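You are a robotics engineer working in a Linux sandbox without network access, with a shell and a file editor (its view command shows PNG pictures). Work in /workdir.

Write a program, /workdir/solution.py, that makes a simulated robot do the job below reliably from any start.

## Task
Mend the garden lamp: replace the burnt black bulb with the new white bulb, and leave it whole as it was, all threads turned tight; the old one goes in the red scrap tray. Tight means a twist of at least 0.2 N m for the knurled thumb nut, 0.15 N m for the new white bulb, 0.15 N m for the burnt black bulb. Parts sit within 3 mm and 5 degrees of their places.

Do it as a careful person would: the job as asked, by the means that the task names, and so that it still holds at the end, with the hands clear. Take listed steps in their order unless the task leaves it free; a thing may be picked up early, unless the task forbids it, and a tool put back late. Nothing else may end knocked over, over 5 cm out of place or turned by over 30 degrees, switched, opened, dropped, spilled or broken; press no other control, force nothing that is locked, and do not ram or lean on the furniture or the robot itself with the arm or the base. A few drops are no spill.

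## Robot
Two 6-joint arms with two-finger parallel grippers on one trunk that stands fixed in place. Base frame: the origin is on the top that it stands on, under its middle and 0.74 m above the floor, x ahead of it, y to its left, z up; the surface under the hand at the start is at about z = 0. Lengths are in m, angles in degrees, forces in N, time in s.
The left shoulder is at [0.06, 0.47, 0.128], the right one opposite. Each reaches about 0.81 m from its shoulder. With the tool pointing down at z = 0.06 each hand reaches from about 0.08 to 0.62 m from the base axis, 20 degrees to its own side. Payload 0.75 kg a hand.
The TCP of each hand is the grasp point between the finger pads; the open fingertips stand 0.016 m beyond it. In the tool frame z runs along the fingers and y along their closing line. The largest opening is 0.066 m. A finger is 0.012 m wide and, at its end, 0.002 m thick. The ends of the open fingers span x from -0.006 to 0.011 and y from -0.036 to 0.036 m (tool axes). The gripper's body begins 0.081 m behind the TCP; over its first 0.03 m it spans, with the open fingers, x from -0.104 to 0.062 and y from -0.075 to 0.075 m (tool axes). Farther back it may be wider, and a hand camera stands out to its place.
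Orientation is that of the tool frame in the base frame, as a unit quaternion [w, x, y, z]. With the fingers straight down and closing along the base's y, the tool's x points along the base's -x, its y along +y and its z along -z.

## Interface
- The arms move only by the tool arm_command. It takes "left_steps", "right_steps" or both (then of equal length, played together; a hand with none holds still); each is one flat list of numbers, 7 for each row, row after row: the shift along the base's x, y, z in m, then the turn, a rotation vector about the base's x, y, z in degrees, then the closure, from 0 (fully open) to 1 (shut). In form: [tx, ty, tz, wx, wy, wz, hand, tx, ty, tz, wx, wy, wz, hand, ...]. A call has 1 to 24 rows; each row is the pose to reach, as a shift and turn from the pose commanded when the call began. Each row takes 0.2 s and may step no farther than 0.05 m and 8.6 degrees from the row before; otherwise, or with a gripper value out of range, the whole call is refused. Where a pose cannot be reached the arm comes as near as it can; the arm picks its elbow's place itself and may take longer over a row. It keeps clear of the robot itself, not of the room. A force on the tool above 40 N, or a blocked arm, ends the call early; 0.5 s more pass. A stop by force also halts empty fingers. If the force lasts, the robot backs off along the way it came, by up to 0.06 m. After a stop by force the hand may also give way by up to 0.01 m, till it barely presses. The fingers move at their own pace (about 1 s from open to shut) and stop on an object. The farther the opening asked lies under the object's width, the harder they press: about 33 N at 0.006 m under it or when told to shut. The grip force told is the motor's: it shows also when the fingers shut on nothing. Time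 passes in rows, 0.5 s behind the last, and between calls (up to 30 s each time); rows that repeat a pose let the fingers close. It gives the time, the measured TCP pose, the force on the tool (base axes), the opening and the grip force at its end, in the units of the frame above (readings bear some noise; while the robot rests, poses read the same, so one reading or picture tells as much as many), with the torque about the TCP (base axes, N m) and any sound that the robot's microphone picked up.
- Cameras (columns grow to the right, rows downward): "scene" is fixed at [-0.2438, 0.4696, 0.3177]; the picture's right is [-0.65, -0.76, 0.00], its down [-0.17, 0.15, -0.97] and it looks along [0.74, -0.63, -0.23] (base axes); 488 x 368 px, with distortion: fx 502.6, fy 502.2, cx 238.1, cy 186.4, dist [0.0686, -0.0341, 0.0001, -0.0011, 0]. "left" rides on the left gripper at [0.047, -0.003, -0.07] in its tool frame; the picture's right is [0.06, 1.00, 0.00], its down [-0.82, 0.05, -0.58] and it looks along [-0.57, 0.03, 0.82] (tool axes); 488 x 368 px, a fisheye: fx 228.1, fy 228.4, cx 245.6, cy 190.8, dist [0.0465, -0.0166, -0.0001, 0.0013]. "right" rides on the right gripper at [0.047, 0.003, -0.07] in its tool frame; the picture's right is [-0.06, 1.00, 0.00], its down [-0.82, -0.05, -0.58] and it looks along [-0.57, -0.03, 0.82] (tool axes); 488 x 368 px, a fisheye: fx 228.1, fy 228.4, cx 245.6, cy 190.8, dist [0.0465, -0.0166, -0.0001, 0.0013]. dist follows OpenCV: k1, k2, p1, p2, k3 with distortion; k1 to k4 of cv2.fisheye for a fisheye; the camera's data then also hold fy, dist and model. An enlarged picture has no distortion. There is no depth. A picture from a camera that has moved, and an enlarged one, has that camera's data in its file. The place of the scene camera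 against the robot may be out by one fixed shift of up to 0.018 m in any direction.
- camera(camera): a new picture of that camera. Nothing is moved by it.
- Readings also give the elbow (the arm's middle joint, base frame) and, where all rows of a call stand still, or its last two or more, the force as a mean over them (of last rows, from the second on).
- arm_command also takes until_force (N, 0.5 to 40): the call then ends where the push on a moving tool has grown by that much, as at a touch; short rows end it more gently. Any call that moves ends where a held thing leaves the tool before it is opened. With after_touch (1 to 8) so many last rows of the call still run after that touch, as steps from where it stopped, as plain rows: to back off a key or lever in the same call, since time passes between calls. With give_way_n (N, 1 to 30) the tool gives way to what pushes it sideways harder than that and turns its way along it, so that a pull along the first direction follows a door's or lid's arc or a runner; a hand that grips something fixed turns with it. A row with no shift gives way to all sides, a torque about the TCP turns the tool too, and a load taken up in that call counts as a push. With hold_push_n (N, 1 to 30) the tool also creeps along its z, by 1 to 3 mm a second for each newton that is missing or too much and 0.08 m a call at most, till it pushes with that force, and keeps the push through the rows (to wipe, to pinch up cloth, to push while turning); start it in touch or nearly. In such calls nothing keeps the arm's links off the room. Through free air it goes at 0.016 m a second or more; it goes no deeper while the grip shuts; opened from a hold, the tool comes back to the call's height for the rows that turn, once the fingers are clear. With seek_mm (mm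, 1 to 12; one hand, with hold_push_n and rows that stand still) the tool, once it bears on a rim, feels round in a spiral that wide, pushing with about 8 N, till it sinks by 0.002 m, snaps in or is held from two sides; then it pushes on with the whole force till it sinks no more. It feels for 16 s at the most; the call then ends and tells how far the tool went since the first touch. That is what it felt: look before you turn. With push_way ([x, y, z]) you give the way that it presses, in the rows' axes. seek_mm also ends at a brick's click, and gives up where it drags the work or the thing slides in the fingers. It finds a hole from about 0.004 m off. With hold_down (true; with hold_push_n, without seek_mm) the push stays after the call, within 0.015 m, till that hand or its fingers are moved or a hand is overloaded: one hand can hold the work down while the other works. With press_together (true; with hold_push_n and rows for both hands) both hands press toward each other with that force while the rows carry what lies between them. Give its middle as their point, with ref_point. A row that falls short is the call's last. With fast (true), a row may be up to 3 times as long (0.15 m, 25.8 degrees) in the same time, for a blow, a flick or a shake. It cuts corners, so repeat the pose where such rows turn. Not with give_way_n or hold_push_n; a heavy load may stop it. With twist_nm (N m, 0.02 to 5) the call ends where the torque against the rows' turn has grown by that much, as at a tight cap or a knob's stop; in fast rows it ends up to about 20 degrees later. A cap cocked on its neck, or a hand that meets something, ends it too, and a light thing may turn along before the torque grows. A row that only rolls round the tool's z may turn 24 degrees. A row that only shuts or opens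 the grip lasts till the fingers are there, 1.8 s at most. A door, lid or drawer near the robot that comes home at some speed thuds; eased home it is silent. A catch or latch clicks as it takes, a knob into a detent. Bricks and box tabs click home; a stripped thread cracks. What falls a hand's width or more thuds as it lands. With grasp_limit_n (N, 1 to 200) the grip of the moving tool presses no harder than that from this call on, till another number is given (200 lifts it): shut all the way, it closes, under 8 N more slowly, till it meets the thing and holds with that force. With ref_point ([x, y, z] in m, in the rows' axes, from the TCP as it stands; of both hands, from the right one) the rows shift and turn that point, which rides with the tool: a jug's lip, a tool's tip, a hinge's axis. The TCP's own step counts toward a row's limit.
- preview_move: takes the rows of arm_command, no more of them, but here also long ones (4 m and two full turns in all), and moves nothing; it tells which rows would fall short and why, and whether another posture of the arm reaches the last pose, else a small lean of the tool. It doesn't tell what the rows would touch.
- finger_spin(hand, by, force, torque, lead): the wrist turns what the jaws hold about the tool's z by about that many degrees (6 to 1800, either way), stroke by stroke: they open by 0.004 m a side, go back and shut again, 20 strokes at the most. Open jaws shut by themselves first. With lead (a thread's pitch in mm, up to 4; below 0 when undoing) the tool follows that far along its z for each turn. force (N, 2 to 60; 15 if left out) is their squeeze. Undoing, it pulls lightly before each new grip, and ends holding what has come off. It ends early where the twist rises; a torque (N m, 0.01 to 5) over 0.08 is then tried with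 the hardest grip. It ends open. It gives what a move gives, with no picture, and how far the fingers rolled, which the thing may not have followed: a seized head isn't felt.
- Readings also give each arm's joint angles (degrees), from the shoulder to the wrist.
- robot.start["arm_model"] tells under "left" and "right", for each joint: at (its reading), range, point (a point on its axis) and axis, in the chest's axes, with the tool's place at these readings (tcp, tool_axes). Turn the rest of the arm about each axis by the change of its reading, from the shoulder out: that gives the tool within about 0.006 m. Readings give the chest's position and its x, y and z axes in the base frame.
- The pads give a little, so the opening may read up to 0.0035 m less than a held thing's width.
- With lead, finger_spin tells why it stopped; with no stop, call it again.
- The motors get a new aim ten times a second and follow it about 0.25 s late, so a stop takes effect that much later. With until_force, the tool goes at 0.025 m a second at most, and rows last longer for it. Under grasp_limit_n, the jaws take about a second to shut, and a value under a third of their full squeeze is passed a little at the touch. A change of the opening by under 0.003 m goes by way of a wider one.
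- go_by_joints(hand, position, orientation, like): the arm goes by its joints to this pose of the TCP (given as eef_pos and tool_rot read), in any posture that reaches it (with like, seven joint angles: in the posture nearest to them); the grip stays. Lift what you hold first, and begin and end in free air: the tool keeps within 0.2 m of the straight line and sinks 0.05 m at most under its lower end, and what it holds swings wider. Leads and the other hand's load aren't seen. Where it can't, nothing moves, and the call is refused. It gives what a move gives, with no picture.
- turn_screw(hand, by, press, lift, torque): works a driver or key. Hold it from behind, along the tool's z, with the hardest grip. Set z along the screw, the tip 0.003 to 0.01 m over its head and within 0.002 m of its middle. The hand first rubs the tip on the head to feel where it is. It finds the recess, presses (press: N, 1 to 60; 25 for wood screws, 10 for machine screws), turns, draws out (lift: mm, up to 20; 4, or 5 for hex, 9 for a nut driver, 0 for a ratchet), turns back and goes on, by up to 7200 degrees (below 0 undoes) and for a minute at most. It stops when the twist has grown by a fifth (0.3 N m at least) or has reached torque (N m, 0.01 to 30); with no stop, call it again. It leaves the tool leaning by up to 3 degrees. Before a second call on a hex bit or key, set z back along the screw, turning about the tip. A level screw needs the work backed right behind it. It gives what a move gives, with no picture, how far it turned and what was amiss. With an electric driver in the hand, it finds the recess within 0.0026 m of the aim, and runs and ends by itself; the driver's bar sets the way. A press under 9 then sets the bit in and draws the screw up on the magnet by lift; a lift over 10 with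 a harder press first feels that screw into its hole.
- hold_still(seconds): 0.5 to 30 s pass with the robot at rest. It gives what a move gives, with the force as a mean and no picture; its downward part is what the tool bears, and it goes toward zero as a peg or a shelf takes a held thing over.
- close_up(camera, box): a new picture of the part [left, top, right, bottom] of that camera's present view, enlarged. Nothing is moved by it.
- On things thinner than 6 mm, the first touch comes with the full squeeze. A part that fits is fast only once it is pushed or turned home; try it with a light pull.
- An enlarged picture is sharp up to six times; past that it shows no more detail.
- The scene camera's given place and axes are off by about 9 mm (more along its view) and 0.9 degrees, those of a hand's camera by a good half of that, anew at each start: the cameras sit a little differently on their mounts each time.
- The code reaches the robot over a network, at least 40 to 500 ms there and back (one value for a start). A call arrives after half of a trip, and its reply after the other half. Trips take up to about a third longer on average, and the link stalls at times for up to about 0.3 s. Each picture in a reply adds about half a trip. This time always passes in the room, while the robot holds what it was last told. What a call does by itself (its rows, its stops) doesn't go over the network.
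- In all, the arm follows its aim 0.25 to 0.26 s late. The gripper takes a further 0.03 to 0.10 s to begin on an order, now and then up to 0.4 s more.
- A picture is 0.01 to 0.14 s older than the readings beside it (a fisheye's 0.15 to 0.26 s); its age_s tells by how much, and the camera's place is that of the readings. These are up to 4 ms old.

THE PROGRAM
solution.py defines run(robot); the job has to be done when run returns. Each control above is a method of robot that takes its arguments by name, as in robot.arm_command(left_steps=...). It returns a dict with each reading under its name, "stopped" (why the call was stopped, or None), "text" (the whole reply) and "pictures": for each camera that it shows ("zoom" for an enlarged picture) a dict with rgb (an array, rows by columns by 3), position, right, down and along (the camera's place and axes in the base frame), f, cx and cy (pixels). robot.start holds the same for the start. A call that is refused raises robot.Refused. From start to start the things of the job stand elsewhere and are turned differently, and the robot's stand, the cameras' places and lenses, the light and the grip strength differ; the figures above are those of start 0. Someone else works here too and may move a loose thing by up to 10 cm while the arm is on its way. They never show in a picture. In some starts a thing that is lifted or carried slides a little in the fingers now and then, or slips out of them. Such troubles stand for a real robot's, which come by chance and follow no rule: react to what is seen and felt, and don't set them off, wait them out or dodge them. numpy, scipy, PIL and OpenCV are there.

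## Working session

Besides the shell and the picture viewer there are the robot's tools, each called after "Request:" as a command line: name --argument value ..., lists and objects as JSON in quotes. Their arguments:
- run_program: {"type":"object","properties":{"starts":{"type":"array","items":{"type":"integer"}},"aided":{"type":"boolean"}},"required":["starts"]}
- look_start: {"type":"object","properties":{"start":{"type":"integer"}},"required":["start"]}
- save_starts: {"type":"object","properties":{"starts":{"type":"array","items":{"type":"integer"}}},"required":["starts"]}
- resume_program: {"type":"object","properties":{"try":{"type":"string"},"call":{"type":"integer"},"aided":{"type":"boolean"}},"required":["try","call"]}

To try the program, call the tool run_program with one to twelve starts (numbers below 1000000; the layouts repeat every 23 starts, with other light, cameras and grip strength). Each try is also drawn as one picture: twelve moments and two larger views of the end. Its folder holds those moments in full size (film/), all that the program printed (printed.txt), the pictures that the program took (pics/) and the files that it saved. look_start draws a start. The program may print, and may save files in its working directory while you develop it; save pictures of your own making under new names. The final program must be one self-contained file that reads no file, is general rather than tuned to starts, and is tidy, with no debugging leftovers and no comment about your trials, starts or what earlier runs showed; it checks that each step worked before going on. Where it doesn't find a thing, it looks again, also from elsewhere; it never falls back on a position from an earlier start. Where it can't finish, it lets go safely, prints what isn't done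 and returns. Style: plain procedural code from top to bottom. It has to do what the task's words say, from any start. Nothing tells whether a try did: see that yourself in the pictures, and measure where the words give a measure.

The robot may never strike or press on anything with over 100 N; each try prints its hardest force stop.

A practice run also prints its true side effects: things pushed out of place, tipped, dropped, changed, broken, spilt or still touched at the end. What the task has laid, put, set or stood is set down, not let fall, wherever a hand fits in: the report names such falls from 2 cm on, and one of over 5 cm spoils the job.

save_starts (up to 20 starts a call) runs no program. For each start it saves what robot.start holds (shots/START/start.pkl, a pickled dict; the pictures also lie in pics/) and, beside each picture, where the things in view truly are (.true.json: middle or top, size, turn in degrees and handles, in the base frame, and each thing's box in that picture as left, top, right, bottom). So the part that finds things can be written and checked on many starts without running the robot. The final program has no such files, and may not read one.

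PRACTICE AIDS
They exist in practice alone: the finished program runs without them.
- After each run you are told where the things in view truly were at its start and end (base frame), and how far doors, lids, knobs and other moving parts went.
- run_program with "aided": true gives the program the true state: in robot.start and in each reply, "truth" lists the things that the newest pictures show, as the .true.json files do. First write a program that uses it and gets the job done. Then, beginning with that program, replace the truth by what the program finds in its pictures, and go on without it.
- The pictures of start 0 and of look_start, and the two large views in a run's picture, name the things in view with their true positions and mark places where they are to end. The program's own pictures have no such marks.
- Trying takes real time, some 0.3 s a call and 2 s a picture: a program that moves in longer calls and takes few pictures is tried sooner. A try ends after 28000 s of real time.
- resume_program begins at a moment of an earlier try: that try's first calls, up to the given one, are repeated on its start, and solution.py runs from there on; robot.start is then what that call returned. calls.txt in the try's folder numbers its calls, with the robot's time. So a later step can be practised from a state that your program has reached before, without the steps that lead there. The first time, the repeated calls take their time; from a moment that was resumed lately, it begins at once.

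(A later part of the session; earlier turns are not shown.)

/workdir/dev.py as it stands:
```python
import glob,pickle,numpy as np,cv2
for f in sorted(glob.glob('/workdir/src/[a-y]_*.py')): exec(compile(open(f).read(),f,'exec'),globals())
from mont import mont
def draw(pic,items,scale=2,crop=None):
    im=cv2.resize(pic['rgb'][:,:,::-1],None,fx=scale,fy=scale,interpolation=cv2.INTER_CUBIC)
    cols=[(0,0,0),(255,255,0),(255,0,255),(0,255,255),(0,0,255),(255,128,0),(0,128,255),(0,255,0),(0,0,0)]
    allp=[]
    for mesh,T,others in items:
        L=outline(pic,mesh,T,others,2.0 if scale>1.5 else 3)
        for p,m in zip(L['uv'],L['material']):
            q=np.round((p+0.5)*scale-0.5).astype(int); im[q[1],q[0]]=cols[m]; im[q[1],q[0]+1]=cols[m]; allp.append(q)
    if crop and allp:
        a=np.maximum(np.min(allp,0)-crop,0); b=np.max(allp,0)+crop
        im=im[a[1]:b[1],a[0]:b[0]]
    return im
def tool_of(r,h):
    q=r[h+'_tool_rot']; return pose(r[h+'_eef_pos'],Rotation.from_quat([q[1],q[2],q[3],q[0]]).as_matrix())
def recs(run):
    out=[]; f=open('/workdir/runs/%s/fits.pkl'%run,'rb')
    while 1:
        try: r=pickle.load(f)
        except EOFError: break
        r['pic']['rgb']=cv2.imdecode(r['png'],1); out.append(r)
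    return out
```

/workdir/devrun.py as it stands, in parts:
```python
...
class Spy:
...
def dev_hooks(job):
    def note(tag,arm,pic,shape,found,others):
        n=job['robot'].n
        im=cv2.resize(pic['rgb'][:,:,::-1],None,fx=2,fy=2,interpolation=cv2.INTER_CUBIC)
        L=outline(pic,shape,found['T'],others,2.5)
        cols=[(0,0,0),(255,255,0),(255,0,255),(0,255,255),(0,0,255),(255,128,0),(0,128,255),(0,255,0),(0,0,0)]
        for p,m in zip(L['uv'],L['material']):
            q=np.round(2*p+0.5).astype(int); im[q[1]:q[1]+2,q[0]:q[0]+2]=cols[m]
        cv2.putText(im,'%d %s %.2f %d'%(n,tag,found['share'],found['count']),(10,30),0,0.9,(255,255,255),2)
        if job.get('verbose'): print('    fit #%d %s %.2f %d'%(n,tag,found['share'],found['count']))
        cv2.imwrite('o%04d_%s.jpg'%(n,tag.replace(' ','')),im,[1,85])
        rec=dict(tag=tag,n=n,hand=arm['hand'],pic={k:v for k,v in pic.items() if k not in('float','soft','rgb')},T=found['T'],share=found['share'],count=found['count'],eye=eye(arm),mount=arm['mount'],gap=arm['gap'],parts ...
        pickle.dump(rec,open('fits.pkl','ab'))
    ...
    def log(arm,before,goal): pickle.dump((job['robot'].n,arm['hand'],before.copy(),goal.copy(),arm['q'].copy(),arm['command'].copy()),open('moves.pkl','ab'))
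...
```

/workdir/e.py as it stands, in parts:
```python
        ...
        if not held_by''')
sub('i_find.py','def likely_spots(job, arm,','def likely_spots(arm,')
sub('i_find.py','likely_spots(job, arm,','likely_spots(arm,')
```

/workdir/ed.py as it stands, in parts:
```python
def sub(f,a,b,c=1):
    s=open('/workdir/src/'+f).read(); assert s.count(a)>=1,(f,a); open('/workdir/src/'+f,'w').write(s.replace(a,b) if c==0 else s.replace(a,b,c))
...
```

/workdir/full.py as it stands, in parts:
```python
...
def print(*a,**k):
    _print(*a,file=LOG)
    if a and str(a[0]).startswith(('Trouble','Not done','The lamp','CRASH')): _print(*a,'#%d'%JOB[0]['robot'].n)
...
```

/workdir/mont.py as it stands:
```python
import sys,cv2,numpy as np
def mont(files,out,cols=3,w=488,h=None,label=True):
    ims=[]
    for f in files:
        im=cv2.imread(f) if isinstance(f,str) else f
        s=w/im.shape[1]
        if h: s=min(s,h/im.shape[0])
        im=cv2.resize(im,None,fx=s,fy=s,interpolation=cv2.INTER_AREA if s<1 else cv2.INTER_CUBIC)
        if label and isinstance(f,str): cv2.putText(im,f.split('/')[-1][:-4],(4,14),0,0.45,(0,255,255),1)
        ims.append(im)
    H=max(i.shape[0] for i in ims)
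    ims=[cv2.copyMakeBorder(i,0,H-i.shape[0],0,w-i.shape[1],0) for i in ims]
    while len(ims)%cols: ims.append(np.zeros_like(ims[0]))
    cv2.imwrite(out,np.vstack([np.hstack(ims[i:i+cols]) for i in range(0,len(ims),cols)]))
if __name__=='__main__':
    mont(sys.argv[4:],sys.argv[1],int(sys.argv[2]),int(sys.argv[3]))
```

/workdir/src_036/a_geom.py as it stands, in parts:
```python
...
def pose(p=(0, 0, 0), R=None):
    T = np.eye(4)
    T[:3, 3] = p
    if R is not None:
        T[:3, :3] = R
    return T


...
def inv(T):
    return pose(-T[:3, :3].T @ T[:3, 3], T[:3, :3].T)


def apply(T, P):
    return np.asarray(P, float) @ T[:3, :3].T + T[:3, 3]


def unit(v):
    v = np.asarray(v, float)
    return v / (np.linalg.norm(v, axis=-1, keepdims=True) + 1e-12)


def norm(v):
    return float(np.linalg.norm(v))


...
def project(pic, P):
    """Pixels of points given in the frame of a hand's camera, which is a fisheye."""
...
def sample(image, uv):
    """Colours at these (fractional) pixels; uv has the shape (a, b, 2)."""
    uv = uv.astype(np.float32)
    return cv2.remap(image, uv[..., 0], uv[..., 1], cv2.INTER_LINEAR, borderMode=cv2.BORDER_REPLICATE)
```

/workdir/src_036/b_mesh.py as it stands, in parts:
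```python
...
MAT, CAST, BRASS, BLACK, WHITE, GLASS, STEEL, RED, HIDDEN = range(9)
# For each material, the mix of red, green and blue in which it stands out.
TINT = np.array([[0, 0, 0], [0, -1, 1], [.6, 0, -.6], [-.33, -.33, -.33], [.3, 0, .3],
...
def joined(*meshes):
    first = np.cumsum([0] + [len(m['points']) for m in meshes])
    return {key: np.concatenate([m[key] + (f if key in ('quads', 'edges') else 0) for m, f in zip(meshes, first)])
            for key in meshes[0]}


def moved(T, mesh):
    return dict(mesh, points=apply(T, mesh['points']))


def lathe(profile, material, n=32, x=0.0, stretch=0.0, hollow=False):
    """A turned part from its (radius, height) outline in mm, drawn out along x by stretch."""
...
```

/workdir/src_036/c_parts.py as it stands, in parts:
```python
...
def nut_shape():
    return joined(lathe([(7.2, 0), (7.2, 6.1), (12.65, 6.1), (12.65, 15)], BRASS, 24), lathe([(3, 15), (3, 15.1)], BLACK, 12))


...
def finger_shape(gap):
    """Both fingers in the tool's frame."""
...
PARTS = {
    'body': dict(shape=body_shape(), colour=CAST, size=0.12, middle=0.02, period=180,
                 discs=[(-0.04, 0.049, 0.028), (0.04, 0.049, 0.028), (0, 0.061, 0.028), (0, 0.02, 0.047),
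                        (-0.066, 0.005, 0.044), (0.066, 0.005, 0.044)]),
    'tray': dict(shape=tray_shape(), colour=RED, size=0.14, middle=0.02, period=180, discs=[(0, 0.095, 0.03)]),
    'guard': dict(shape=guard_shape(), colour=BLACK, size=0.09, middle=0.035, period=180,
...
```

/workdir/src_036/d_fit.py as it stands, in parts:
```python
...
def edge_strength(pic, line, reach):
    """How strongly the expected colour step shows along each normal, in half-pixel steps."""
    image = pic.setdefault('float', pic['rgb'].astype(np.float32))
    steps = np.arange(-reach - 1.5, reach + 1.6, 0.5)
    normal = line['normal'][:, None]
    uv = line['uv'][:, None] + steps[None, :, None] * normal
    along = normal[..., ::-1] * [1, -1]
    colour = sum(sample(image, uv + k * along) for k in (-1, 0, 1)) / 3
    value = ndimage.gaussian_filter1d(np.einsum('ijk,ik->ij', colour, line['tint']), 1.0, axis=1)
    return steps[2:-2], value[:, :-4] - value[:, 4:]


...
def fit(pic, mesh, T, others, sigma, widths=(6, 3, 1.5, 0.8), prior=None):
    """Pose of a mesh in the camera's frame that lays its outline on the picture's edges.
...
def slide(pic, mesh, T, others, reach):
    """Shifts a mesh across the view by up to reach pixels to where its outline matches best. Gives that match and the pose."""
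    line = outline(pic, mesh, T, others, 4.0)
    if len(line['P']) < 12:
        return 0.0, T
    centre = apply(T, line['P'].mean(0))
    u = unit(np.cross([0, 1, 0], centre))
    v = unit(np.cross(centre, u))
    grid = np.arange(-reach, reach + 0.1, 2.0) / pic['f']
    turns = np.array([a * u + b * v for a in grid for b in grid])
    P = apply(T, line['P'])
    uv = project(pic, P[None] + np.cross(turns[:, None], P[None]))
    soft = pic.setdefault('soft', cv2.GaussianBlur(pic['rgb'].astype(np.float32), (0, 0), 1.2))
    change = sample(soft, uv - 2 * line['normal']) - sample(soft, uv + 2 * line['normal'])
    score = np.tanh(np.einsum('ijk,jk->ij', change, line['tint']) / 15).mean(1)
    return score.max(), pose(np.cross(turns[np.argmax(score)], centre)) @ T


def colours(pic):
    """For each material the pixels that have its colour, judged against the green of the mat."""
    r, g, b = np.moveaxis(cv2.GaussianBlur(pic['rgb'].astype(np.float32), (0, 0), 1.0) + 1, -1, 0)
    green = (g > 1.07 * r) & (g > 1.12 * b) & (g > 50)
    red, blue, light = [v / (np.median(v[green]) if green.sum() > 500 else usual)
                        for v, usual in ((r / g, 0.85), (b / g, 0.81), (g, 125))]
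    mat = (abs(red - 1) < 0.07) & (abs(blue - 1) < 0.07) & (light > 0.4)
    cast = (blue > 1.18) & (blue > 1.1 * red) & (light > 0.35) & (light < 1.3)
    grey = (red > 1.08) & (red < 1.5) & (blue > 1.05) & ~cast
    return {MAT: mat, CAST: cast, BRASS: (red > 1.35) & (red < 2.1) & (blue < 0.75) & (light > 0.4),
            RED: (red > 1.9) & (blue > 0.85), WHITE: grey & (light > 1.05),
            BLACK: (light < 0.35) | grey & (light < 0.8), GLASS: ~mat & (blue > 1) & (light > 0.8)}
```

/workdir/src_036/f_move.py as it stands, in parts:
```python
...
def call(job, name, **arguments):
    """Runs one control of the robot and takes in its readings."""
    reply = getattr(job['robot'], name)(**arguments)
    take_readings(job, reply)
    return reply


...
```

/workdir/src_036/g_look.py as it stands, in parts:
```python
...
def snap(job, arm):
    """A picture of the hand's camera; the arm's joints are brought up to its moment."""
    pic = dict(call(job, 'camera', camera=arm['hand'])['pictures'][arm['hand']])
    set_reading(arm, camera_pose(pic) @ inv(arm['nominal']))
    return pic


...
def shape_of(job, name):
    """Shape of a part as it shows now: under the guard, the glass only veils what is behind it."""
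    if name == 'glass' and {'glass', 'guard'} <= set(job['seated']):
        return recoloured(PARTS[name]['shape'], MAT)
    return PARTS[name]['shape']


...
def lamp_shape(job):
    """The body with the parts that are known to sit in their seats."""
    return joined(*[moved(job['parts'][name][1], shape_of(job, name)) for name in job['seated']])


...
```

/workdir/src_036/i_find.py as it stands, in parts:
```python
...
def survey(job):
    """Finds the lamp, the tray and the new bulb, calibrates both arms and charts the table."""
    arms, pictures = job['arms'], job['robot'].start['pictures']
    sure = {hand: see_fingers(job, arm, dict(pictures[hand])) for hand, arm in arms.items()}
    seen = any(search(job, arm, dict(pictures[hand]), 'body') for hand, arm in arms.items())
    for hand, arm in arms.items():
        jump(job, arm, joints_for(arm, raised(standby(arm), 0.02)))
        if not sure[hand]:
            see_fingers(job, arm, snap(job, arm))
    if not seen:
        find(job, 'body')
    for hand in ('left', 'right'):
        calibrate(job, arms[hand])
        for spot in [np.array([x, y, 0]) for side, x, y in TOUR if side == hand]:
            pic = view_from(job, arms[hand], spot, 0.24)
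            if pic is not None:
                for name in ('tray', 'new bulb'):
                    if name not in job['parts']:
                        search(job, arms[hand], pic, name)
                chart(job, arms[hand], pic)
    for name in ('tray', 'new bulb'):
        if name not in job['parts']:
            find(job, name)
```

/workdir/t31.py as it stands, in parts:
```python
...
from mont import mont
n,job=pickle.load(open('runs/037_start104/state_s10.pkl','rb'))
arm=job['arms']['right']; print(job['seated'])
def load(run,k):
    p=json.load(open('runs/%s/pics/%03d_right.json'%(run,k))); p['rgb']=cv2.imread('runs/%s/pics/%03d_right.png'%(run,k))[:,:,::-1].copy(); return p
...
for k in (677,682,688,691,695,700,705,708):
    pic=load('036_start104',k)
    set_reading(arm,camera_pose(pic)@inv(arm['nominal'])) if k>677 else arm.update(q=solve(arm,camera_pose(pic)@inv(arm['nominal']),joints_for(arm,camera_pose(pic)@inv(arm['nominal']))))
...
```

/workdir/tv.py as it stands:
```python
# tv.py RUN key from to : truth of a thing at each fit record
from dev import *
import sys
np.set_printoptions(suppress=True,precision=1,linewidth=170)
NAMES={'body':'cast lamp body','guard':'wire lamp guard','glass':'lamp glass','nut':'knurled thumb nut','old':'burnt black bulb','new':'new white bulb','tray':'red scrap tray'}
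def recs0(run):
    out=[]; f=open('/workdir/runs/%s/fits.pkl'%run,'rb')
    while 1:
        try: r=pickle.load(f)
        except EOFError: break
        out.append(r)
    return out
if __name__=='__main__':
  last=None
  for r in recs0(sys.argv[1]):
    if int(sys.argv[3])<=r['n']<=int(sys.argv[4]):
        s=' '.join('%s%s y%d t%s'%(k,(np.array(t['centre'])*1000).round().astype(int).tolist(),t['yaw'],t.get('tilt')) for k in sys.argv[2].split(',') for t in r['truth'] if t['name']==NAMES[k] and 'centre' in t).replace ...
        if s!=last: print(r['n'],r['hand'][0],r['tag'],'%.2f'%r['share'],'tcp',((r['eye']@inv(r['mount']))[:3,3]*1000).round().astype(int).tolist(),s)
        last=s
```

View /workdir/m.png

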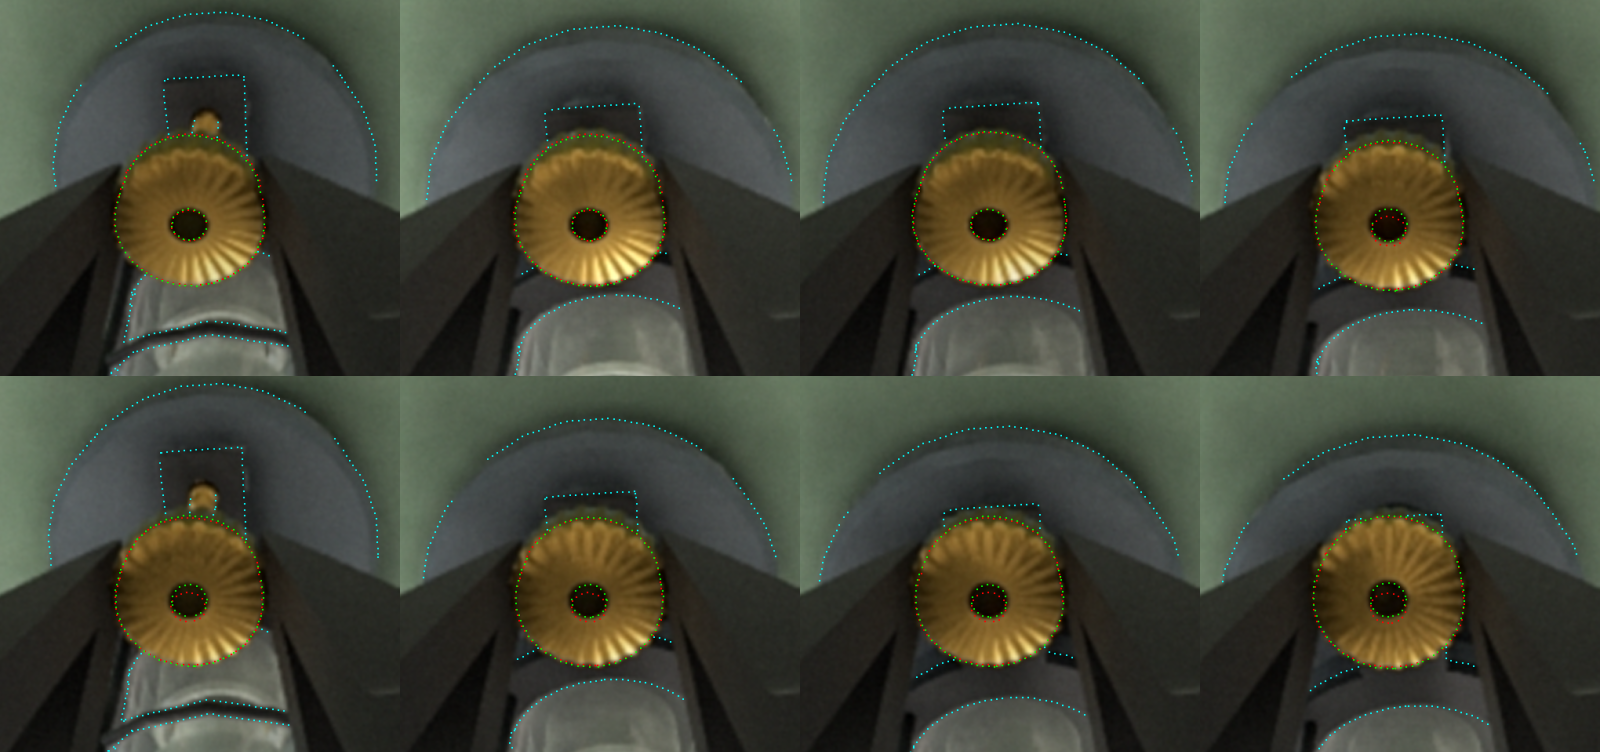

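```bash
cd /workdir; cat > t32.py <<'E'
import sys,glob,re,numpy as np,pickle
from tv import recs0
from dev import *
np.set_printoptions(suppress=True,precision=1,linewidth=170)
fin=[];bad=[]
for d in sorted(sum([glob.glob('runs/%s_*'%r) for r in sys.argv[1:]],[])):
    try: L=open(d+'/log.txt').read()
    except: continue
    for name in ('nut a','nut b'):
        rows=re.findall(r'put_on %s (\w+) \[(.*?)\] \[(.*?)\] #(\d+)'%name,L)
        if not rows: continue
        ns={int(r[3]) for r in rows}
        R={r['n']:r for r in RECS(d) if r['tag']==name} if 0 else None
        seq=[np.array(r[1].split(),float) for r in rows]
        fin.append((d[5:],name,seq,[int(r[3]) for r in rows]))
last={}
out=[]
for d,name,seq,ns in fin:
    if d not in last: last={d:recs0(d)}
    R={r['n']:r for r in last[d] if r['tag']==name}
    tr=[]
    for n in ns:
        r=R.get(n)
        if r is None: continue
        W=r['eye']@r['T']; seat=r['lamp']@pose((0.066 if name=='nut a' else -0.066,0,0.0387))
        tl=r['eye']@inv(r['mount']); e=(W[:3,3]-seat[:3,3])*1000
        tr.append(np.array([e@tl[:3,0],e@tl[:3,1],e[2]]))
    out.append((d,name,tr))
ok=np.array([t[-1] for _,_,t in out]); print('n',len(ok),'final mean',ok.mean(0).round(2),'sd',ok.std(0).round(2))
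pre=[]
for d,name,t in out:
    z=[v[2] for v in t]
    k=max(i for i in range(len(t)) if z[i]>6.3) if max(z)>6.3 else None
    if len(t)>4 or (k is not None and k<len(t)-2): print(d,name,' '.join(str(v) for v in t))
    elif k is not None: pre.append(t[k])
pre=np.array(pre); print('gate before clean seatings',len(pre),pre.mean(0).round(2),pre.std(0).round(2),pre.min(0),pre.max(0))
E
sed -i '/RECS(d)/d' t32.py; python3 t32.py 031 032 035 037
```

```text
n 68 final mean [-0.1  0.   0.5] sd [0.4 0.5 0.5]
031_start11 nut a [ 4.6 -0.4 23.8] [-1.1  0.2  8.7] [-0.7  0.5  3. ] [-1.2  0.2 28.5] [-0.6  0.1  8.4] [0.2 0.6 0.7]
031_start11 nut b [ 1.2  2.6 24.9] [ 0.4 -0.7  4.6] [ 0.2 -0.8  0.9]
031_start2 nut a [ 1.5  0.8 22.6] [-0.1 -0.3  8.5] [ 0.4 -0.2  3. ] [-2.7 -2.5 24.8] [-1.7 -0.7  9.3] [-0.6 -0.7  4. ] [-0.1 -0.4 25.3] [ 1.1 -0.1  7.4] [-0.3 -0.2  8.8] [0.6 0.2 0.4]
031_start20 nut b [-1.6 -0.1 27.7] [1.2 0.2 7.3] [-0.6  0.1  8.5] [-1.1  1.2  3.1] [-1.2 -0.  27.5] [-0.3 -0.5  5.8] [-0.6  0.4  0.6]
031_start21 nut a [-0.5 -0.  27.5] [-1.2 -0.7  9.1] [ 0.1 -0.2  8.8] [ 0.4 -0.8  3.4] [-1.3  1.1 26.5] [ 3.7 -1.1  9. ] [ 0.7 -1.   5.1] [-0.1 -0.5  1.1]
031_start21 nut b [ 1.1  1.  24.4] [-0.5  0.4  7.7] [-0.7  0.2  2.4] [-2.1 -1.9 24.5] [-1.1 -0.2  9.1] [ 2.  -0.8  7.5] [-1.6 -0.4  8. ] [ 0.  -0.3  3.4] [ 2.9  0.2 22.8] [-0.6 -1.5  9.9] [-0.3  0.3  8.7] [0.3 0.4 0.4]
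031_start22 nut a [ 0.3 -0.8 29.6] [0.2 0.1 3.9] [-0.3 -0.5  0.6]
031_start5 nut b [ 0.6  0.8 27.5] [ 0.4 -0.5  8. ] [0.3 0.7 3.4] [ 0.3  1.1 26.7] [ 0.4 -0.9  7.9] [-0.  -0.6  1.1]
032_start29 nut b [-15.4   1.5  28.2] [-3.9  0.2  5.9] [-1.9 -0.   2.8] [ 0.  -0.4  0.6]
032_start30 nut a [ 1.5 -1.7 27.6] [-0.3  0.2  6.2] [-0.3  0.2 -0.2]
032_start30 nut b [ 0.1 -0.8 25.3] [-0.7 -2.1  6.5] [ 0.4 -0.   8.7] [ 0.2 -0.1  3. ] [-0.4 -0.7  0.4]
032_start32 nut a [ 2.7  0.4 28.1] [0.4 0.9 3.5] [-0.2 -0.7  0.3]
032_start32 nut b [ 1.6 -0.6 24.2] [-0.2 -0.8  5.9] [-0.2  0.7  1. ]
032_start38 nut b [ 2.1 -0.7 24.7] [0.4 0.6 7.6] [-1.8  0.5  6.2] [-0.5 -1.1 26.4] [ 1.1 -0.2  9.2] [-0.2 -0.6  0.6]
032_start41 nut a [ 0.9  1.3 26.6] [ 1.7 -0.6  6.9] [ 0.2 -0.6  5.2] [0.1 0.8 2.9] [0.2 0.6 3.2] [0.1 0.6 1.3]
032_start42 nut a [-0.   0.9 29. ] [ 0.5 -1.1  2.3] [-0.1  3.3  7.4] [-0.8 -2.   4.9] [ 0.5 -0.6  7.1] [ 0.3 -0.6  0.3]
032_start42 nut b [ 1.1  2.9 26.4] [ 0.1 -0.5  9.3] [-0.6 -0.8  2.7] [-0.4  0.3  0.9]
032_start8 nut a [-1.2 -0.8 28.9] [-2.6 -0.3  5.6] [-1.6 -0.2  5.3] [-0.9  0.5  7.4] [-1.1  0.6  0.6]
032_start8 nut b [ 0.9 -1.4 24.5] [0.2 0.1 6.2] [-0.6  0.5  0.9]
035_start51 nut a [ 0.7  0.9 26.5] [ 2.7 -0.4  8.8] [-0.7 -0.2  6.3] [-0.4 -0.   2.2] [-0.2  0.6 -0. ]
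035_start51 nut b [-0.  -1.  27.9] [ 0.1 -0.   5.5] [-0.2 -0.1  1. ]
035_start59 nut a [ 0.2 -1.2 28.6] [1.  0.  5.6] [-0.8  0.  -0.2]
035_start59 nut b [-0.7 -1.8 22.4] [ 0.4 -0.7  7.6] [1.7 1.5 4.3] [-0.4  1.5 26.4] [1.1 0.9 8.1] [-0.1 -0.5  8.4] [ 0.1 -0.6  0.8]
037_start100 nut a [ 1.1 -1.5 26.9] [ 0.2 -0.4  5.6] [-0.5  0.   0.9]
037_start101 nut a [ 1.3 -0.3 28.8] [-0.6 -0.7  4. ] [-0.7 -0.5  0.5]
gate before clean seatings 43 [0.2 0.1 8.1] [0.5 0.5 0.9] [-1.  -1.1  6.3] [1.3 1.1 9.5]
```

```bash
cd /workdir; cat > t33.py <<'E'
exec(open('t31.py').read().split('ims=[]')[0])
from tv import recs0
def draw(pic,T,tag):
    s=6; im=cv2.resize(pic['rgb'][:,:,::-1],None,fx=s,fy=s,interpolation=cv2.INTER_CUBIC)
    im=(255*(im/255.)**0.7).astype(np.uint8)
    a=np.linspace(0,2*np.pi,40)
    for r,z,c in ((12.65,15,(0,0,255)),(12.65,6.1,(255,0,0)),(3,15,(0,0,255))):
        for p in project(pic,apply(T,np.c_[r*np.cos(a),r*np.sin(a),z+0*a]/1000)):
            q=np.round(s*p+(s-1)/2).astype(int); im[q[1]-1:q[1]+1,q[0]-1:q[0]+1]=c
    c=(s*project(pic,apply(T,(0,0,0.011)))).astype(int)
    im=im[c[1]-290:c[1]+250,c[0]-250:c[0]+250].copy(); cv2.putText(im,tag,(4,16),0,0.6,(0,255,255),2); return im
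ims=[]
for k in (671,677,682):
    pic=load('036_start104',k); f0=fit(pic,nut,Tn,[fing],[0.3,0.3,0.01,3,3,3],(4,2,1.2,0.8))
    ims.append(draw(pic,f0['T'],'036 %d %s'%(k,((arm['mount']@f0['T'])[:3,3]*1000).round(1))))
for r in recs0('037_start104'):
    if r['tag']=='nut a' and 565<r['n']<581 and r['parts']['nut a'][0]=='right':
        pic=dict(r['pic'],rgb=cv2.imdecode(r['png'],1)); ims.append(draw(pic,r['T'],'037 %d %.2f %s'%(r['n'],r['share'],((r['mount']@r['T'])[:3,3]*1000).round(1))))
mont(ims[:6],'m.png',3,480)
E
python3 t33.py
```

```text
['body', 'new bulb', 'glass', 'guard']
```

View /workdir/m.png

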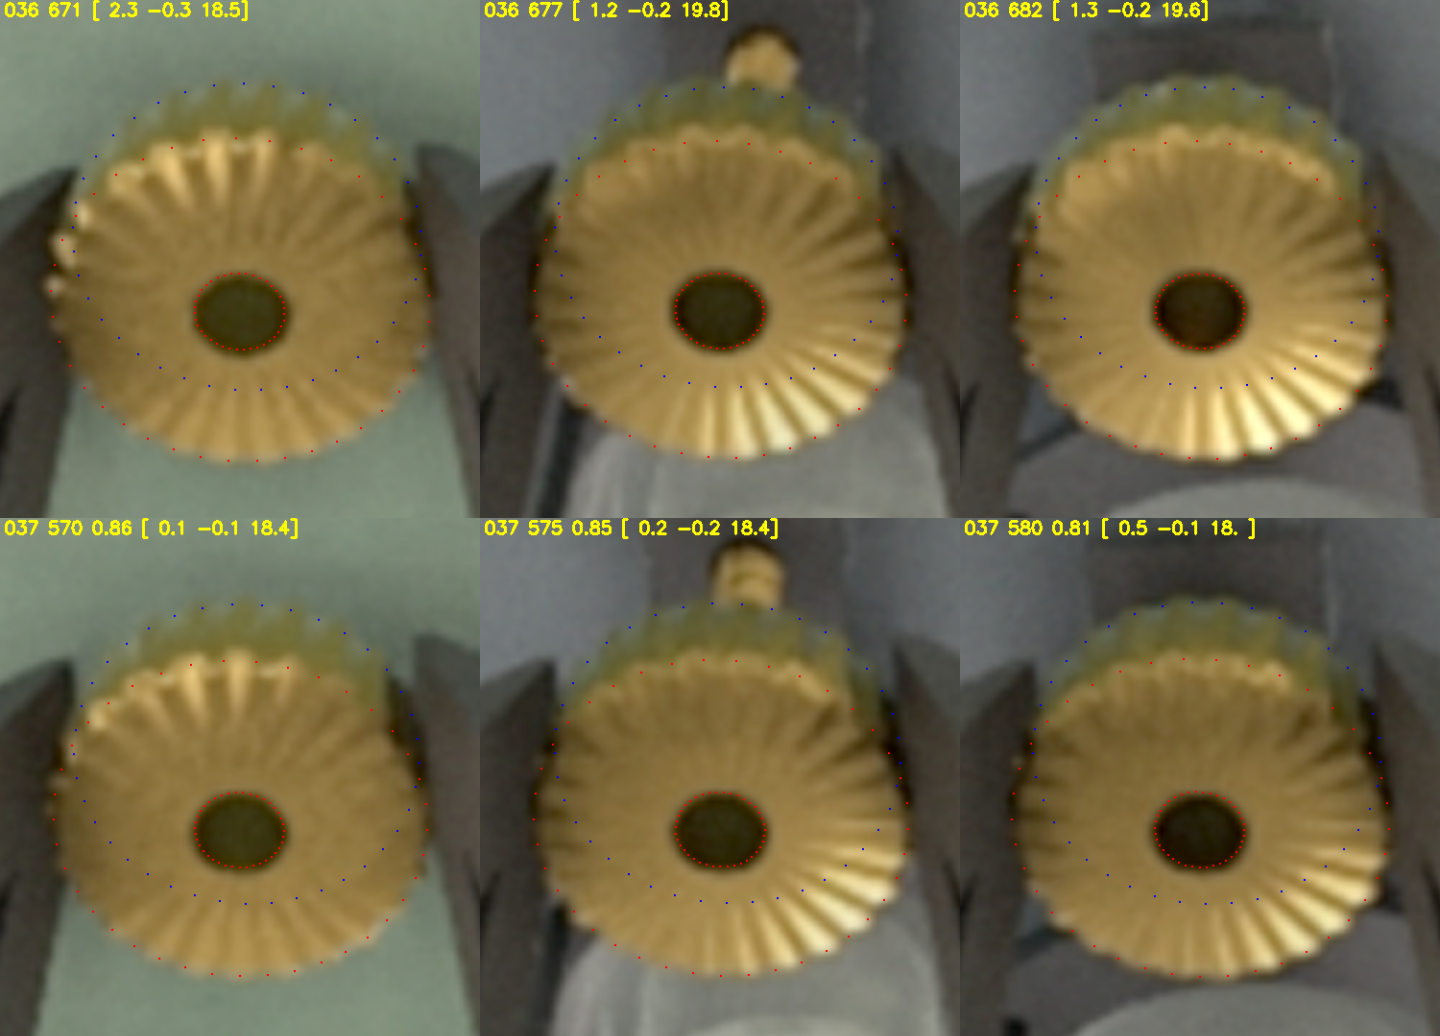

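```bash
cd /workdir; cat > t34.py <<'E'
import sys,glob,re,numpy as np,pickle
from tv import recs0
from dev import *
np.set_printoptions(suppress=True,precision=2,linewidth=170)
D={k:[] for k in ('nut','new bulb','glass','guard')}; F=[]
for d in sorted(sum([glob.glob('runs/%s_*'%r) for r in sys.argv[1:]],[])):
    try: L=open(d+'/log.txt').read(); RR=recs0(d[5:])
    except: continue
    for name in ('nut a','nut b','new bulb','glass','guard'):
        ns=[int(n) for n in re.findall(r'put_on %s \w+ \[.*?\] \[.*?\] #(\d+)'%name,L)]
        if not ns: continue
        R=[r for r in RR if r['tag']==name and r['parts'].get(name,[0])[0] in('left','right')]
        r0=[r for r in R if r['n']<ns[0]][-1]; top=(0,0,{'nut':0.015,'new':0.06,'gla':0.07,'gua':0.09}[name[:3]])
        for r in R:
            if r['n'] in ns[:3]:
                a,b=apply(r0['T'],top),apply(r['T'],top); ray=unit(a); e=(b-a)*1000
                D['nut' if 'nut' in name else name].append((e@ray,norm(e-ray*(e@ray)),r['n']==ns[-1]))
                if r['n']==ns[-1] and 'nut' in name:
                    seat=r['lamp']@pose((0.066 if name=='nut a' else -0.066,0,0.0387)); tl=r['eye']@inv(r['mount'])
                    F.append([((r['eye']@T)[:3,3]-seat[:3,3])@tl[:3,0]*1000 for T in (r0['T'],r['T'])]+[norm(e-ray*(e@ray))])
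for k,v in D.items():
    v=np.array(v); v=v[v[:,2]==0]; print(k,len(v),'along',np.percentile(v[:,0],[0,5,25,50,75,95,100]),'across',np.percentile(v[:,1],[25,50,75,90,95,100]))
F=np.array(F); F=F[F[:,2]<0.5]; print(len(F),'final x by first fit / by last fit: mean',F.mean(0),'sd',F.std(0))
E
python3 t34.py 031 032 035 037
```

```text
Traceback (most recent call last):
  File "/workdir/t34.py", line 13, in <module>
    r0=[r for r in R if r['n']<ns[0]][-1]; top=(0,0,{'nut':0.015,'new':0.06,'gla':0.07,'gua':0.09}[name[:3]])
       ~~~~~~~~~~~~~~~~~~~~~~~~~~~~~~^^^^
IndexError: list index out of range
```

```bash
cd /workdir; sed -i "s/        r0=\[r for r in R if r\['n'\]<ns\[0\]\]\[-1\];/        if not [r for r in R if r['n']<ns[0]]: continue\n        r0=[r for r in R if r['n']<ns[0]][-1];/" t34.py; python3 t34.py 031 032 035 037
```

```text
nut 168 along [-6.38 -2.43 -1.4  -0.89 -0.35  0.73  3.9 ] across [0.06 0.12 0.18 0.29 0.43 1.28]
new bulb 87 along [-2.34 -1.78 -0.14 -0.07 -0.01  0.05  0.11] across [0.02 0.04 0.06 0.29 1.02 1.63]
glass 114 along [-0.34 -0.26 -0.18 -0.11 -0.07  0.16  4.11] across [0.04 0.06 0.13 0.18 0.25 3.27]
guard 108 along [-0.45 -0.39 -0.11  0.01  0.12  6.05  6.62] across [0.06 0.1  0.15 3.32 3.48 3.63]
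34 final x by first fit / by last fit: mean [-0.79 -0.17  0.13] sd [0.44 0.37 0.07]
```

```bash
cd /workdir; cat > t35.py <<'E'
# collects sequences of pictures of a held nut
import sys,glob,re,numpy as np,pickle
from tv import recs0
S=[]
for d in sorted(sum([glob.glob('runs/%s_*'%r) for r in sys.argv[1:]],[])):
    try: L=open(d+'/log.txt').read(); RR=recs0(d[5:])
    except: continue
    for name in ('nut a','nut b'):
        ns=[int(n) for n in re.findall(r'put_on %s \w+ \[.*?\] \[.*?\] #(\d+)'%name,L)]
        R=[r for r in RR if r['tag']==name and r['parts'].get(name,[0])[0] in('left','right')]
        if not ns or not [r for r in R if r['n']<ns[0]]: continue
        seq=[[r for r in R if r['n']<ns[0]][-1]]+[r for r in R if r['n'] in ns]
        S.append((d[5:],name,[{k:v for k,v in r.items() if k!='truth'} for r in seq]))
pickle.dump(S,open('/tmp/nuts.pkl','wb')); print(len(S),sum(len(s[2]) for s in S))
import cv2
from mont import mont
from dev import *
ims=[]
for d,name,seq in S[::3]:
    r=seq[2]; c=project(r['pic'],apply(r['T'],(0,0,0.011))).astype(int)
    ims.append(cv2.imdecode(r['png'],1)[c[1]-48:c[1]+42,c[0]-45:c[0]+45,::-1].copy())
mont(ims[:21],'m.png',7,190)
E
python3 t35.py 031 032 035 037; nproc
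```

```text
68 341
2
```

View /workdir/m.png

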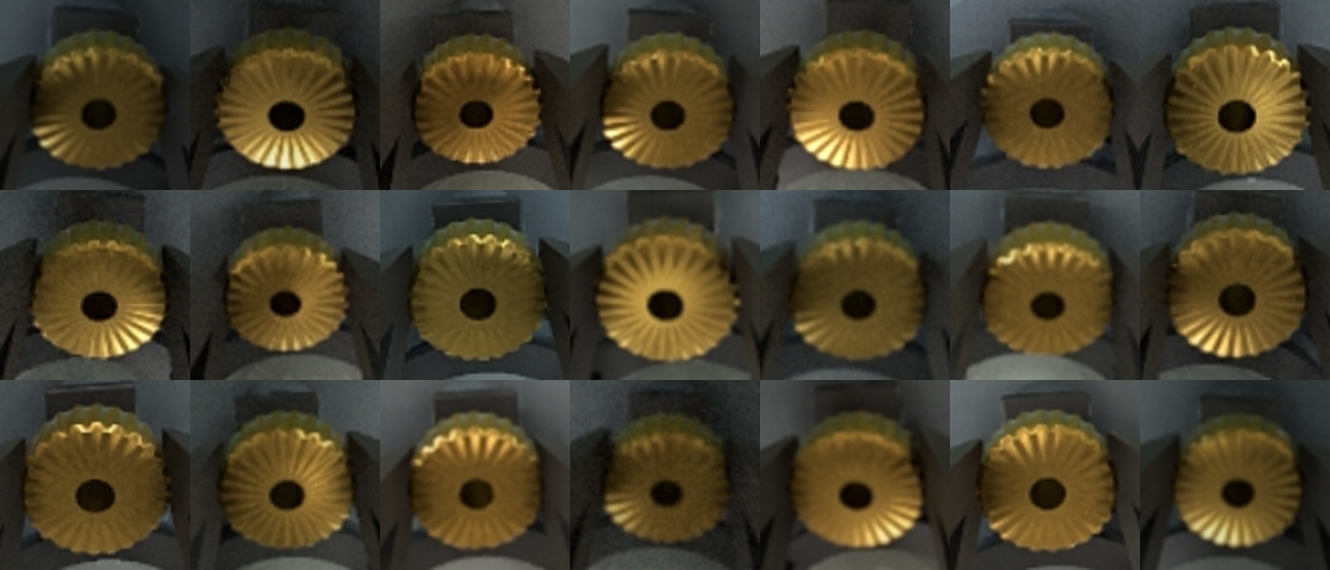

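```bash
cd /workdir; cat > t36.py <<'E'
import sys,pickle,glob,json
exec(''.join(open(f).read() for f in sorted(glob.glob('/workdir/src/[a-y]_*.py')))+open('devrun.py').read())
np.set_printoptions(precision=2)
S=pickle.load(open('/tmp/nuts.pkl','rb'))
hole=lathe([(3,15),(3,15.1)],BLACK,12)
def variant(rt,wall,zt=15,rh=3):
    return joined(lathe([(7.2,0),(7.2,6.1),(12.65,6.1),(12.65,zt-0.3)],wall,24),lathe([(rt,zt-0.2),(rt,zt)],BRASS,24),lathe([(rh,15),(rh,15.1)],BLACK,12))
V={'0':nut_shape(),'a':variant(12.7,MAT),'b':variant(12.9,MAT,14.6,3.15),'c':variant(12.9,MAT,15,3.15)}
def others_of(r,name):
    view=inv(r['eye']); J={'seated':r['seated']}
    return [moved(inv(r['mount']),finger_shape(r['gap']))]+[moved(view@(T if h=='table' else r['lamp']@T),shape_of(J,n)) for n,(h,T) in r['parts'].items() if n!=name and h in('table','lamp')]
for v in sys.argv[1:]:
    dev,first,fin,sh=[],[],[],[]
    for d,name,seq in S:
        Ts=[]
        for r in seq[:3]+seq[3:][-1:]:
            pic=dict(r['pic'],rgb=cv2.imdecode(r['png'],1)); o=others_of(r,name)
            f=fit(pic,V[v],Ts[-1] if Ts else r['T'],o,[0.3,0.3,0.01,3,3,3],(4,2,1.2,0.8)); Ts.append(f['T']); sh.append((f['share'],f['even'],f['count']))
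        P=np.array([apply(T,(0,0,0.015)) for T in Ts])*1000; ray=unit(P[1]); E=P-P[1]; al=E@ray; ac=np.linalg.norm(E-al[:,None]*ray,axis=1)
        if ac[0]<0.5: first.append(al[0])
        dev+=[a for a,c in zip(al[2:],ac[2:]) if c<0.4]
        seat=r['lamp']@pose((0.066 if name=='nut a' else -0.066,0,0.0387)); tl=r['eye']@inv(r['mount'])
        if ac[-1]<0.5: fin.append([((r['eye']@T)[:3,3]-seat[:3,3])@tl[:3,0]*1000 for T in Ts[:3]+Ts[-1:]]+[((r['eye']@Ts[-1])[2,3]-seat[2,3])*1000])
    fin=np.array(fin)
    print(v,'share',np.mean(sh,0),np.percentile(np.array(sh)[:,0],2).round(2),'first-hover %.2f sd %.2f'%(np.mean(first),np.std(first)),'later sd %.2f max %.2f'%(np.std(dev),np.abs(dev).max()),'final x by look',len(fin),fin.mean(0),fin.std(0),np.abs(fin-fin.mean(0)).max(0),flush=True)
E
(python3 t36.py 0 a > o1.txt &  python3 t36.py b c > o2.txt; wait); cat o1.txt o2.txt
```

```text
0 share [ 0.79  0.8  97.63] 0.7 first-hover 0.60 sd 0.76 later sd 0.48 max 3.62 final x by look 65 [-0.76 -0.33  0.03  0.08  0.83] [0.65 0.41 0.36 0.38 0.62] [2.9  1.43 1.61 1.78 3.44]
a share [  0.75   0.74 121.37] 0.67 first-hover -0.15 sd 0.33 later sd 0.52 max 4.15 final x by look 65 [0.44 0.33 0.48 0.47 1.31] [0.54 0.5  0.38 0.42 0.65] [2.62 2.63 1.78 1.91 3.59]
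b share [  0.8    0.84 120.74] 0.74 first-hover 0.49 sd 0.35 later sd 0.30 max 1.26 final x by look 65 [-0.19  0.1   0.3   0.31  1.19] [0.59 0.56 0.37 0.41 0.63] [3.06 3.37 1.72 1.9  3.58]
c share [  0.77   0.78 120.64] 0.7 first-hover 0.28 sd 0.34 later sd 0.31 max 1.59 final x by look 65 [-0.23 -0.07  0.12  0.12  0.61] [0.57 0.55 0.38 0.42 0.64] [2.88 3.13 1.74 1.93 3.6 ]
```

```bash
cd /workdir; python3 - <<'E'
from ed import sub, between
sub('c_parts.py',"""    return joined(lathe([(7.2, 0), (7.2, 6.1), (12.65, 6.1), (12.65, 15)], BRASS, 24), lathe([(3, 15), (3, 15.1)], BLACK, 12))
""",'''    """Only its face shows as brass: its sides mirror the mat."""
    return joined(lathe([(7.2, 0), (7.2, 6.1), (12.65, 6.1), (12.65, 14.6)], MAT, 24),
                  lathe([(12.9, 14.7), (12.9, 14.9)], BRASS, 24), lathe([(3.15, 15), (3.15, 15.1)], BLACK, 12))
''')
s=open('src/d_fit.py').read()
i=s.index('def colours(pic):')
s=s[:i]+'''def balanced(pic):
    """A copy of a picture without its camera's colour cast and exposure: the mat, the greenest wide patch, gets its usual colour."""
    soft = cv2.GaussianBlur(pic['rgb'].astype(np.float32), (0, 0), 1.0) + 1
    r, g, b = np.moveaxis(soft, -1, 0)
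    greenness = g * g / (r * b) * ((g > 35) & (r < 1.2 * g) & (b < 1.1 * g))
    mat = greenness > max(1.1, 0.88 * np.percentile(greenness, 95))
    gain = MAT_COLOUR / np.median(soft[mat], axis=0) if mat.sum() > 500 else 1
    return dict(pic, rgb=(pic['rgb'] * gain).astype(np.float32))


def colours(pic):
    """For each material the pixels that have its colour, judged against the mat."""
    r, light, b = np.moveaxis((cv2.GaussianBlur(pic['rgb'], (0, 0), 1.0) + 1) / MAT_COLOUR, -1, 0)
    red, blue = r / light, b / light
'''+s[s.index("    mat = (abs(red - 1) < 0.07)"):]
open('src/d_fit.py','w').write(s)
sub('d_fit.py',"    image = pic.setdefault('float', pic['rgb'].astype(np.float32))\n","")
sub('d_fit.py',"sample(image, uv + k * along)","sample(pic['rgb'], uv + k * along)")
sub('d_fit.py',"soft = pic.setdefault('soft', cv2.GaussianBlur(pic['rgb'].astype(np.float32), (0, 0), 1.2))","soft = cv2.GaussianBlur(pic['rgb'], (0, 0), 1.2)")
sub('b_mesh.py',"# For each material, the mix","MAT_COLOUR = np.array([108, 128, 104])\n# For each material, the mix")
sub('g_look.py',"pic = dict(call(job, 'camera', camera=arm['hand'])['pictures'][arm['hand']])","pic = balanced(call(job, 'camera', camera=arm['hand'])['pictures'][arm['hand']])")
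sub('i_find.py',"dict(pictures[hand])","balanced(pictures[hand])",0)
s=open('devrun.py').read()
s=s.replace("im=cv2.resize(pic['rgb'][:,:,::-1],None","u8=np.clip(pic['rgb']+0.5,0,255).astype(np.uint8); im=cv2.resize(u8[:,:,::-1],None").replace("cv2.imencode('.png',pic['rgb'])","cv2.imencode('.png',u8)")
open('devrun.py','w').write(s)
E
cat > t37.py <<'E'
import sys,pickle,glob,json
exec(''.join(open(f).read() for f in sorted(glob.glob('/workdir/src/[a-y]_*.py')))+open('devrun.py').read())
np.set_printoptions(precision=2)
old={}; exec(''.join(open(f).read() for f in sorted(glob.glob('/workdir/src_036/[a-d]_*.py'))),old)
fs=sorted(glob.glob('runs/036_*/pics/*t.png'))[::9]
A=[];G=[]
for f in fs:
    p={'rgb':cv2.imread(f)[:,:,::-1].copy()}; b=balanced(p); m0,m1=old['colours'](p),colours(b)
    G.append(b['rgb'].mean((0,1))/p['rgb'].mean((0,1)))
    d=[(m0[k]!=m1[k]).mean() for k in m0]
    if max(d)>0.03: print(f,np.round(d,2),m1[MAT].mean().round(2))
    A.append(d)
print(np.percentile(A,[50,95],axis=0).round(3)); print(np.percentile(G,[0,50,100],axis=0))
# artificial casts
for cast in ((1.25,1,0.8),(0.8,1,1.25),(1.1,0.95,1.1),(0.9,1.05,0.9),(0.55,0.55,0.55),(0.7,0.6,0.5),(1.5,1.5,1.5)):
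    e=[]
    for f in fs[::8]:
        p={'rgb':cv2.imread(f)[:,:,::-1].copy()}
        if '110' in f: continue
        m0=colours(balanced(p)); m1=colours(balanced({'rgb':np.clip(p['rgb']*np.array(cast),0,255).astype(np.uint8)}))
        e.append((m0[MAT]!=m1[MAT]).mean())
    print(cast,np.round(np.percentile(e,[50,100]),3))
E
python3 t37.py
```

```text
runs/036_start110/pics/013_left.png [0.4  0.02 0.01 0.   0.04 0.08 0.02] 0.4
runs/036_start110/pics/047_left.png [0.28 0.01 0.02 0.   0.11 0.05 0.03] 0.28
runs/036_start110/pics/081_left.png [0.46 0.02 0.02 0.   0.03 0.08 0.04] 0.46
runs/036_start110/pics/133_left.png [0.38 0.01 0.02 0.   0.05 0.07 0.03] 0.38
runs/036_start110/pics/187_left.png [0.38 0.01 0.02 0.   0.05 0.07 0.03] 0.38
[[0.   0.   0.   0.   0.   0.   0.  ]
 [0.02 0.   0.   0.   0.01 0.01 0.02]]
[[0.64 0.65 0.63]
 [0.97 0.97 0.97]
 [1.45 1.46 1.56]]
(1.25, 1, 0.8) [0.   0.01]
(0.8, 1, 1.25) [0.   0.04]
(1.1, 0.95, 1.1) [0.01 0.02]
(0.9, 1.05, 0.9) [0.   0.03]
(0.55, 0.55, 0.55) [0.   0.01]
(0.7, 0.6, 0.5) [0.   0.02]
(1.5, 1.5, 1.5) [0.   0.02]
```

```bash
cd /workdir; cat > t38.py <<'E'
import sys,pickle,glob,json,collections
exec(''.join(open(f).read() for f in sorted(glob.glob('/workdir/src/[a-y]_*.py')))+open('devrun.py').read())
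from tv import recs0
np.set_printoptions(precision=2)
def others_of(r,leave):
    view=inv(r['eye']); J={'seated':r['seated']}
    return [moved(inv(r['mount']),finger_shape(r['gap']))]+[moved(view@(T if h=='table' else r['lamp']@T if h=='lamp' else r['eye']@inv(r['mount'])@T),shape_of(J,n)) for n,(h,T) in r['parts'].items() if n not in leave and h in('table','lamp',r['hand'])]
if __name__=='__main__':
  D=collections.defaultdict(list)
  for run in sys.argv[1:]:
    for i,r in enumerate(recs0(run)):
        tag=r['tag']; name=tag.replace('search ','')
        if r['share']<0.55 or tag=='follows' or name=='body' or ('nut' not in tag and i%3): continue
        pic=balanced(dict(r['pic'],rgb=cv2.imdecode(r['png'],1)))
        if tag=='lamp': shape=lamp_shape(r); o=others_of(r,r['seated']); sg=[1,1,4,5,5,2]; key='lamp'
        else:
            shape=PARTS[name]['shape']; o=others_of(r,[name]); sg=[0.3,0.3,4 if PARTS[name]['period'] else 0.01,3,3,3]
            h=r['parts'].get(name,['table'])[0]; key=('nut' if 'nut' in name else name)+' '+(h if h in('table','lamp') else 'held')
        f=fit(pic,shape,r['T'],o,sg,(4,2,1.2,0.8))
        D[key].append((r['share'],f['share'],f['count']/r['count'],*((inv(r['T'])@f['T'])[:3,3]*1000)))
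  for k,v in sorted(D.items()):
    v=np.array(v); print('%-16s n%3d share %.2f>%.2f min %.2f>%.2f count x%.2f dz %.2f sd %.2f dxy %.2f'%(k,len(v),*v[:,:2].mean(0),*v[:,:2].min(0),v[:,2].mean(),v[:,5].mean(),v[:,5].std(),np.hypot(v[:,3],v[:,4]).mean()))
E
(python3 t38.py 035_start51 035_start59 037_start104 037_start110 > o1.txt & python3 t38.py 035_start57 035_start53 037_start101 035_start64 > o2.txt; wait); cat o1.txt; echo; cat o2.txt
```

```text
glass held       n  8 share 0.91>0.91 min 0.72>0.73 count x1.00 dz 0.01 sd 0.01 dxy 0.08
glass lamp       n  1 share 0.86>0.87 min 0.86>0.87 count x1.01 dz 0.00 sd 0.00 dxy 0.08
glass table      n  6 share 0.81>0.81 min 0.56>0.56 count x1.00 dz 0.03 sd 0.15 dxy 0.10
guard held       n  7 share 0.85>0.84 min 0.77>0.77 count x1.01 dz 0.05 sd 0.05 dxy 0.01
guard lamp       n  2 share 0.88>0.88 min 0.87>0.86 count x1.00 dz -0.03 sd 0.01 dxy 0.02
guard table      n  4 share 0.94>0.94 min 0.92>0.90 count x1.00 dz 0.02 sd 0.03 dxy 0.02
lamp             n 84 share 0.91>0.91 min 0.69>0.65 count x1.01 dz 0.01 sd 0.08 dxy 0.04
new bulb held    n  5 share 0.89>0.90 min 0.75>0.76 count x1.00 dz 0.00 sd 0.01 dxy 0.13
new bulb lamp    n  8 share 1.00>1.00 min 0.99>0.99 count x1.00 dz -0.00 sd 0.00 dxy 0.01
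new bulb table   n  5 share 0.95>0.95 min 0.84>0.84 count x1.00 dz 0.01 sd 0.17 dxy 0.07
nut held         n 43 share 0.81>0.79 min 0.74>0.72 count x1.23 dz 0.58 sd 0.55 dxy 0.59
nut lamp         n 68 share 0.92>0.91 min 0.80>0.84 count x1.29 dz -0.37 sd 0.13 dxy 0.08
nut table        n 24 share 0.91>0.96 min 0.79>0.89 count x1.04 dz -0.03 sd 0.19 dxy 0.30
old bulb held    n  1 share 0.85>0.83 min 0.85>0.83 count x1.00 dz -0.11 sd 0.00 dxy 0.07
old bulb lamp    n  8 share 0.97>0.96 min 0.89>0.88 count x1.00 dz 0.03 sd 0.03 dxy 0.02
tray table       n  4 share 1.00>1.00 min 0.98>0.98 count x1.00 dz -0.51 sd 0.33 dxy 0.65

glass held       n 10 share 0.90>0.90 min 0.85>0.85 count x1.00 dz 0.01 sd 0.01 dxy 0.08
glass lamp       n  3 share 0.86>0.86 min 0.77>0.77 count x1.00 dz -0.00 sd 0.00 dxy 0.03
glass table      n  4 share 0.95>0.96 min 0.90>0.93 count x1.00 dz 0.08 sd 0.05 dxy 0.10
guard held       n 12 share 0.89>0.88 min 0.83>0.81 count x1.00 dz 0.03 sd 0.05 dxy 0.04
guard table      n  4 share 0.92>0.92 min 0.84>0.86 count x1.00 dz 0.02 sd 0.02 dxy 0.03
lamp             n105 share 0.93>0.93 min 0.78>0.77 count x1.01 dz 0.02 sd 0.08 dxy 0.04
new bulb held    n  6 share 0.91>0.91 min 0.84>0.84 count x1.00 dz 0.01 sd 0.01 dxy 0.11
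new bulb lamp    n 10 share 0.99>0.99 min 0.87>0.89 count x1.00 dz 0.00 sd 0.00 dxy 0.01
new bulb table   n  8 share 0.99>0.99 min 0.92>0.92 count x1.00 dz -0.04 sd 0.14 dxy 0.05
nut held         n 45 share 0.82>0.79 min 0.75>0.73 count x1.21 dz 0.41 sd 0.48 dxy 0.47
nut lamp         n 72 share 0.92>0.91 min 0.84>0.86 count x1.29 dz -0.38 sd 0.16 dxy 0.09
nut table        n 29 share 0.91>0.96 min 0.75>0.84 count x1.03 dz 0.02 sd 0.24 dxy 0.32
old bulb held    n  2 share 0.86>0.86 min 0.86>0.86 count x1.00 dz 0.01 sd 0.00 dxy 0.01
old bulb lamp    n 10 share 0.97>0.97 min 0.91>0.91 count x0.99 dz 0.02 sd 0.04 dxy 0.02
tray table       n  2 share 1.00>1.00 min 1.00>1.00 count x0.99 dz -0.26 sd 0.04 dxy 0.05
```

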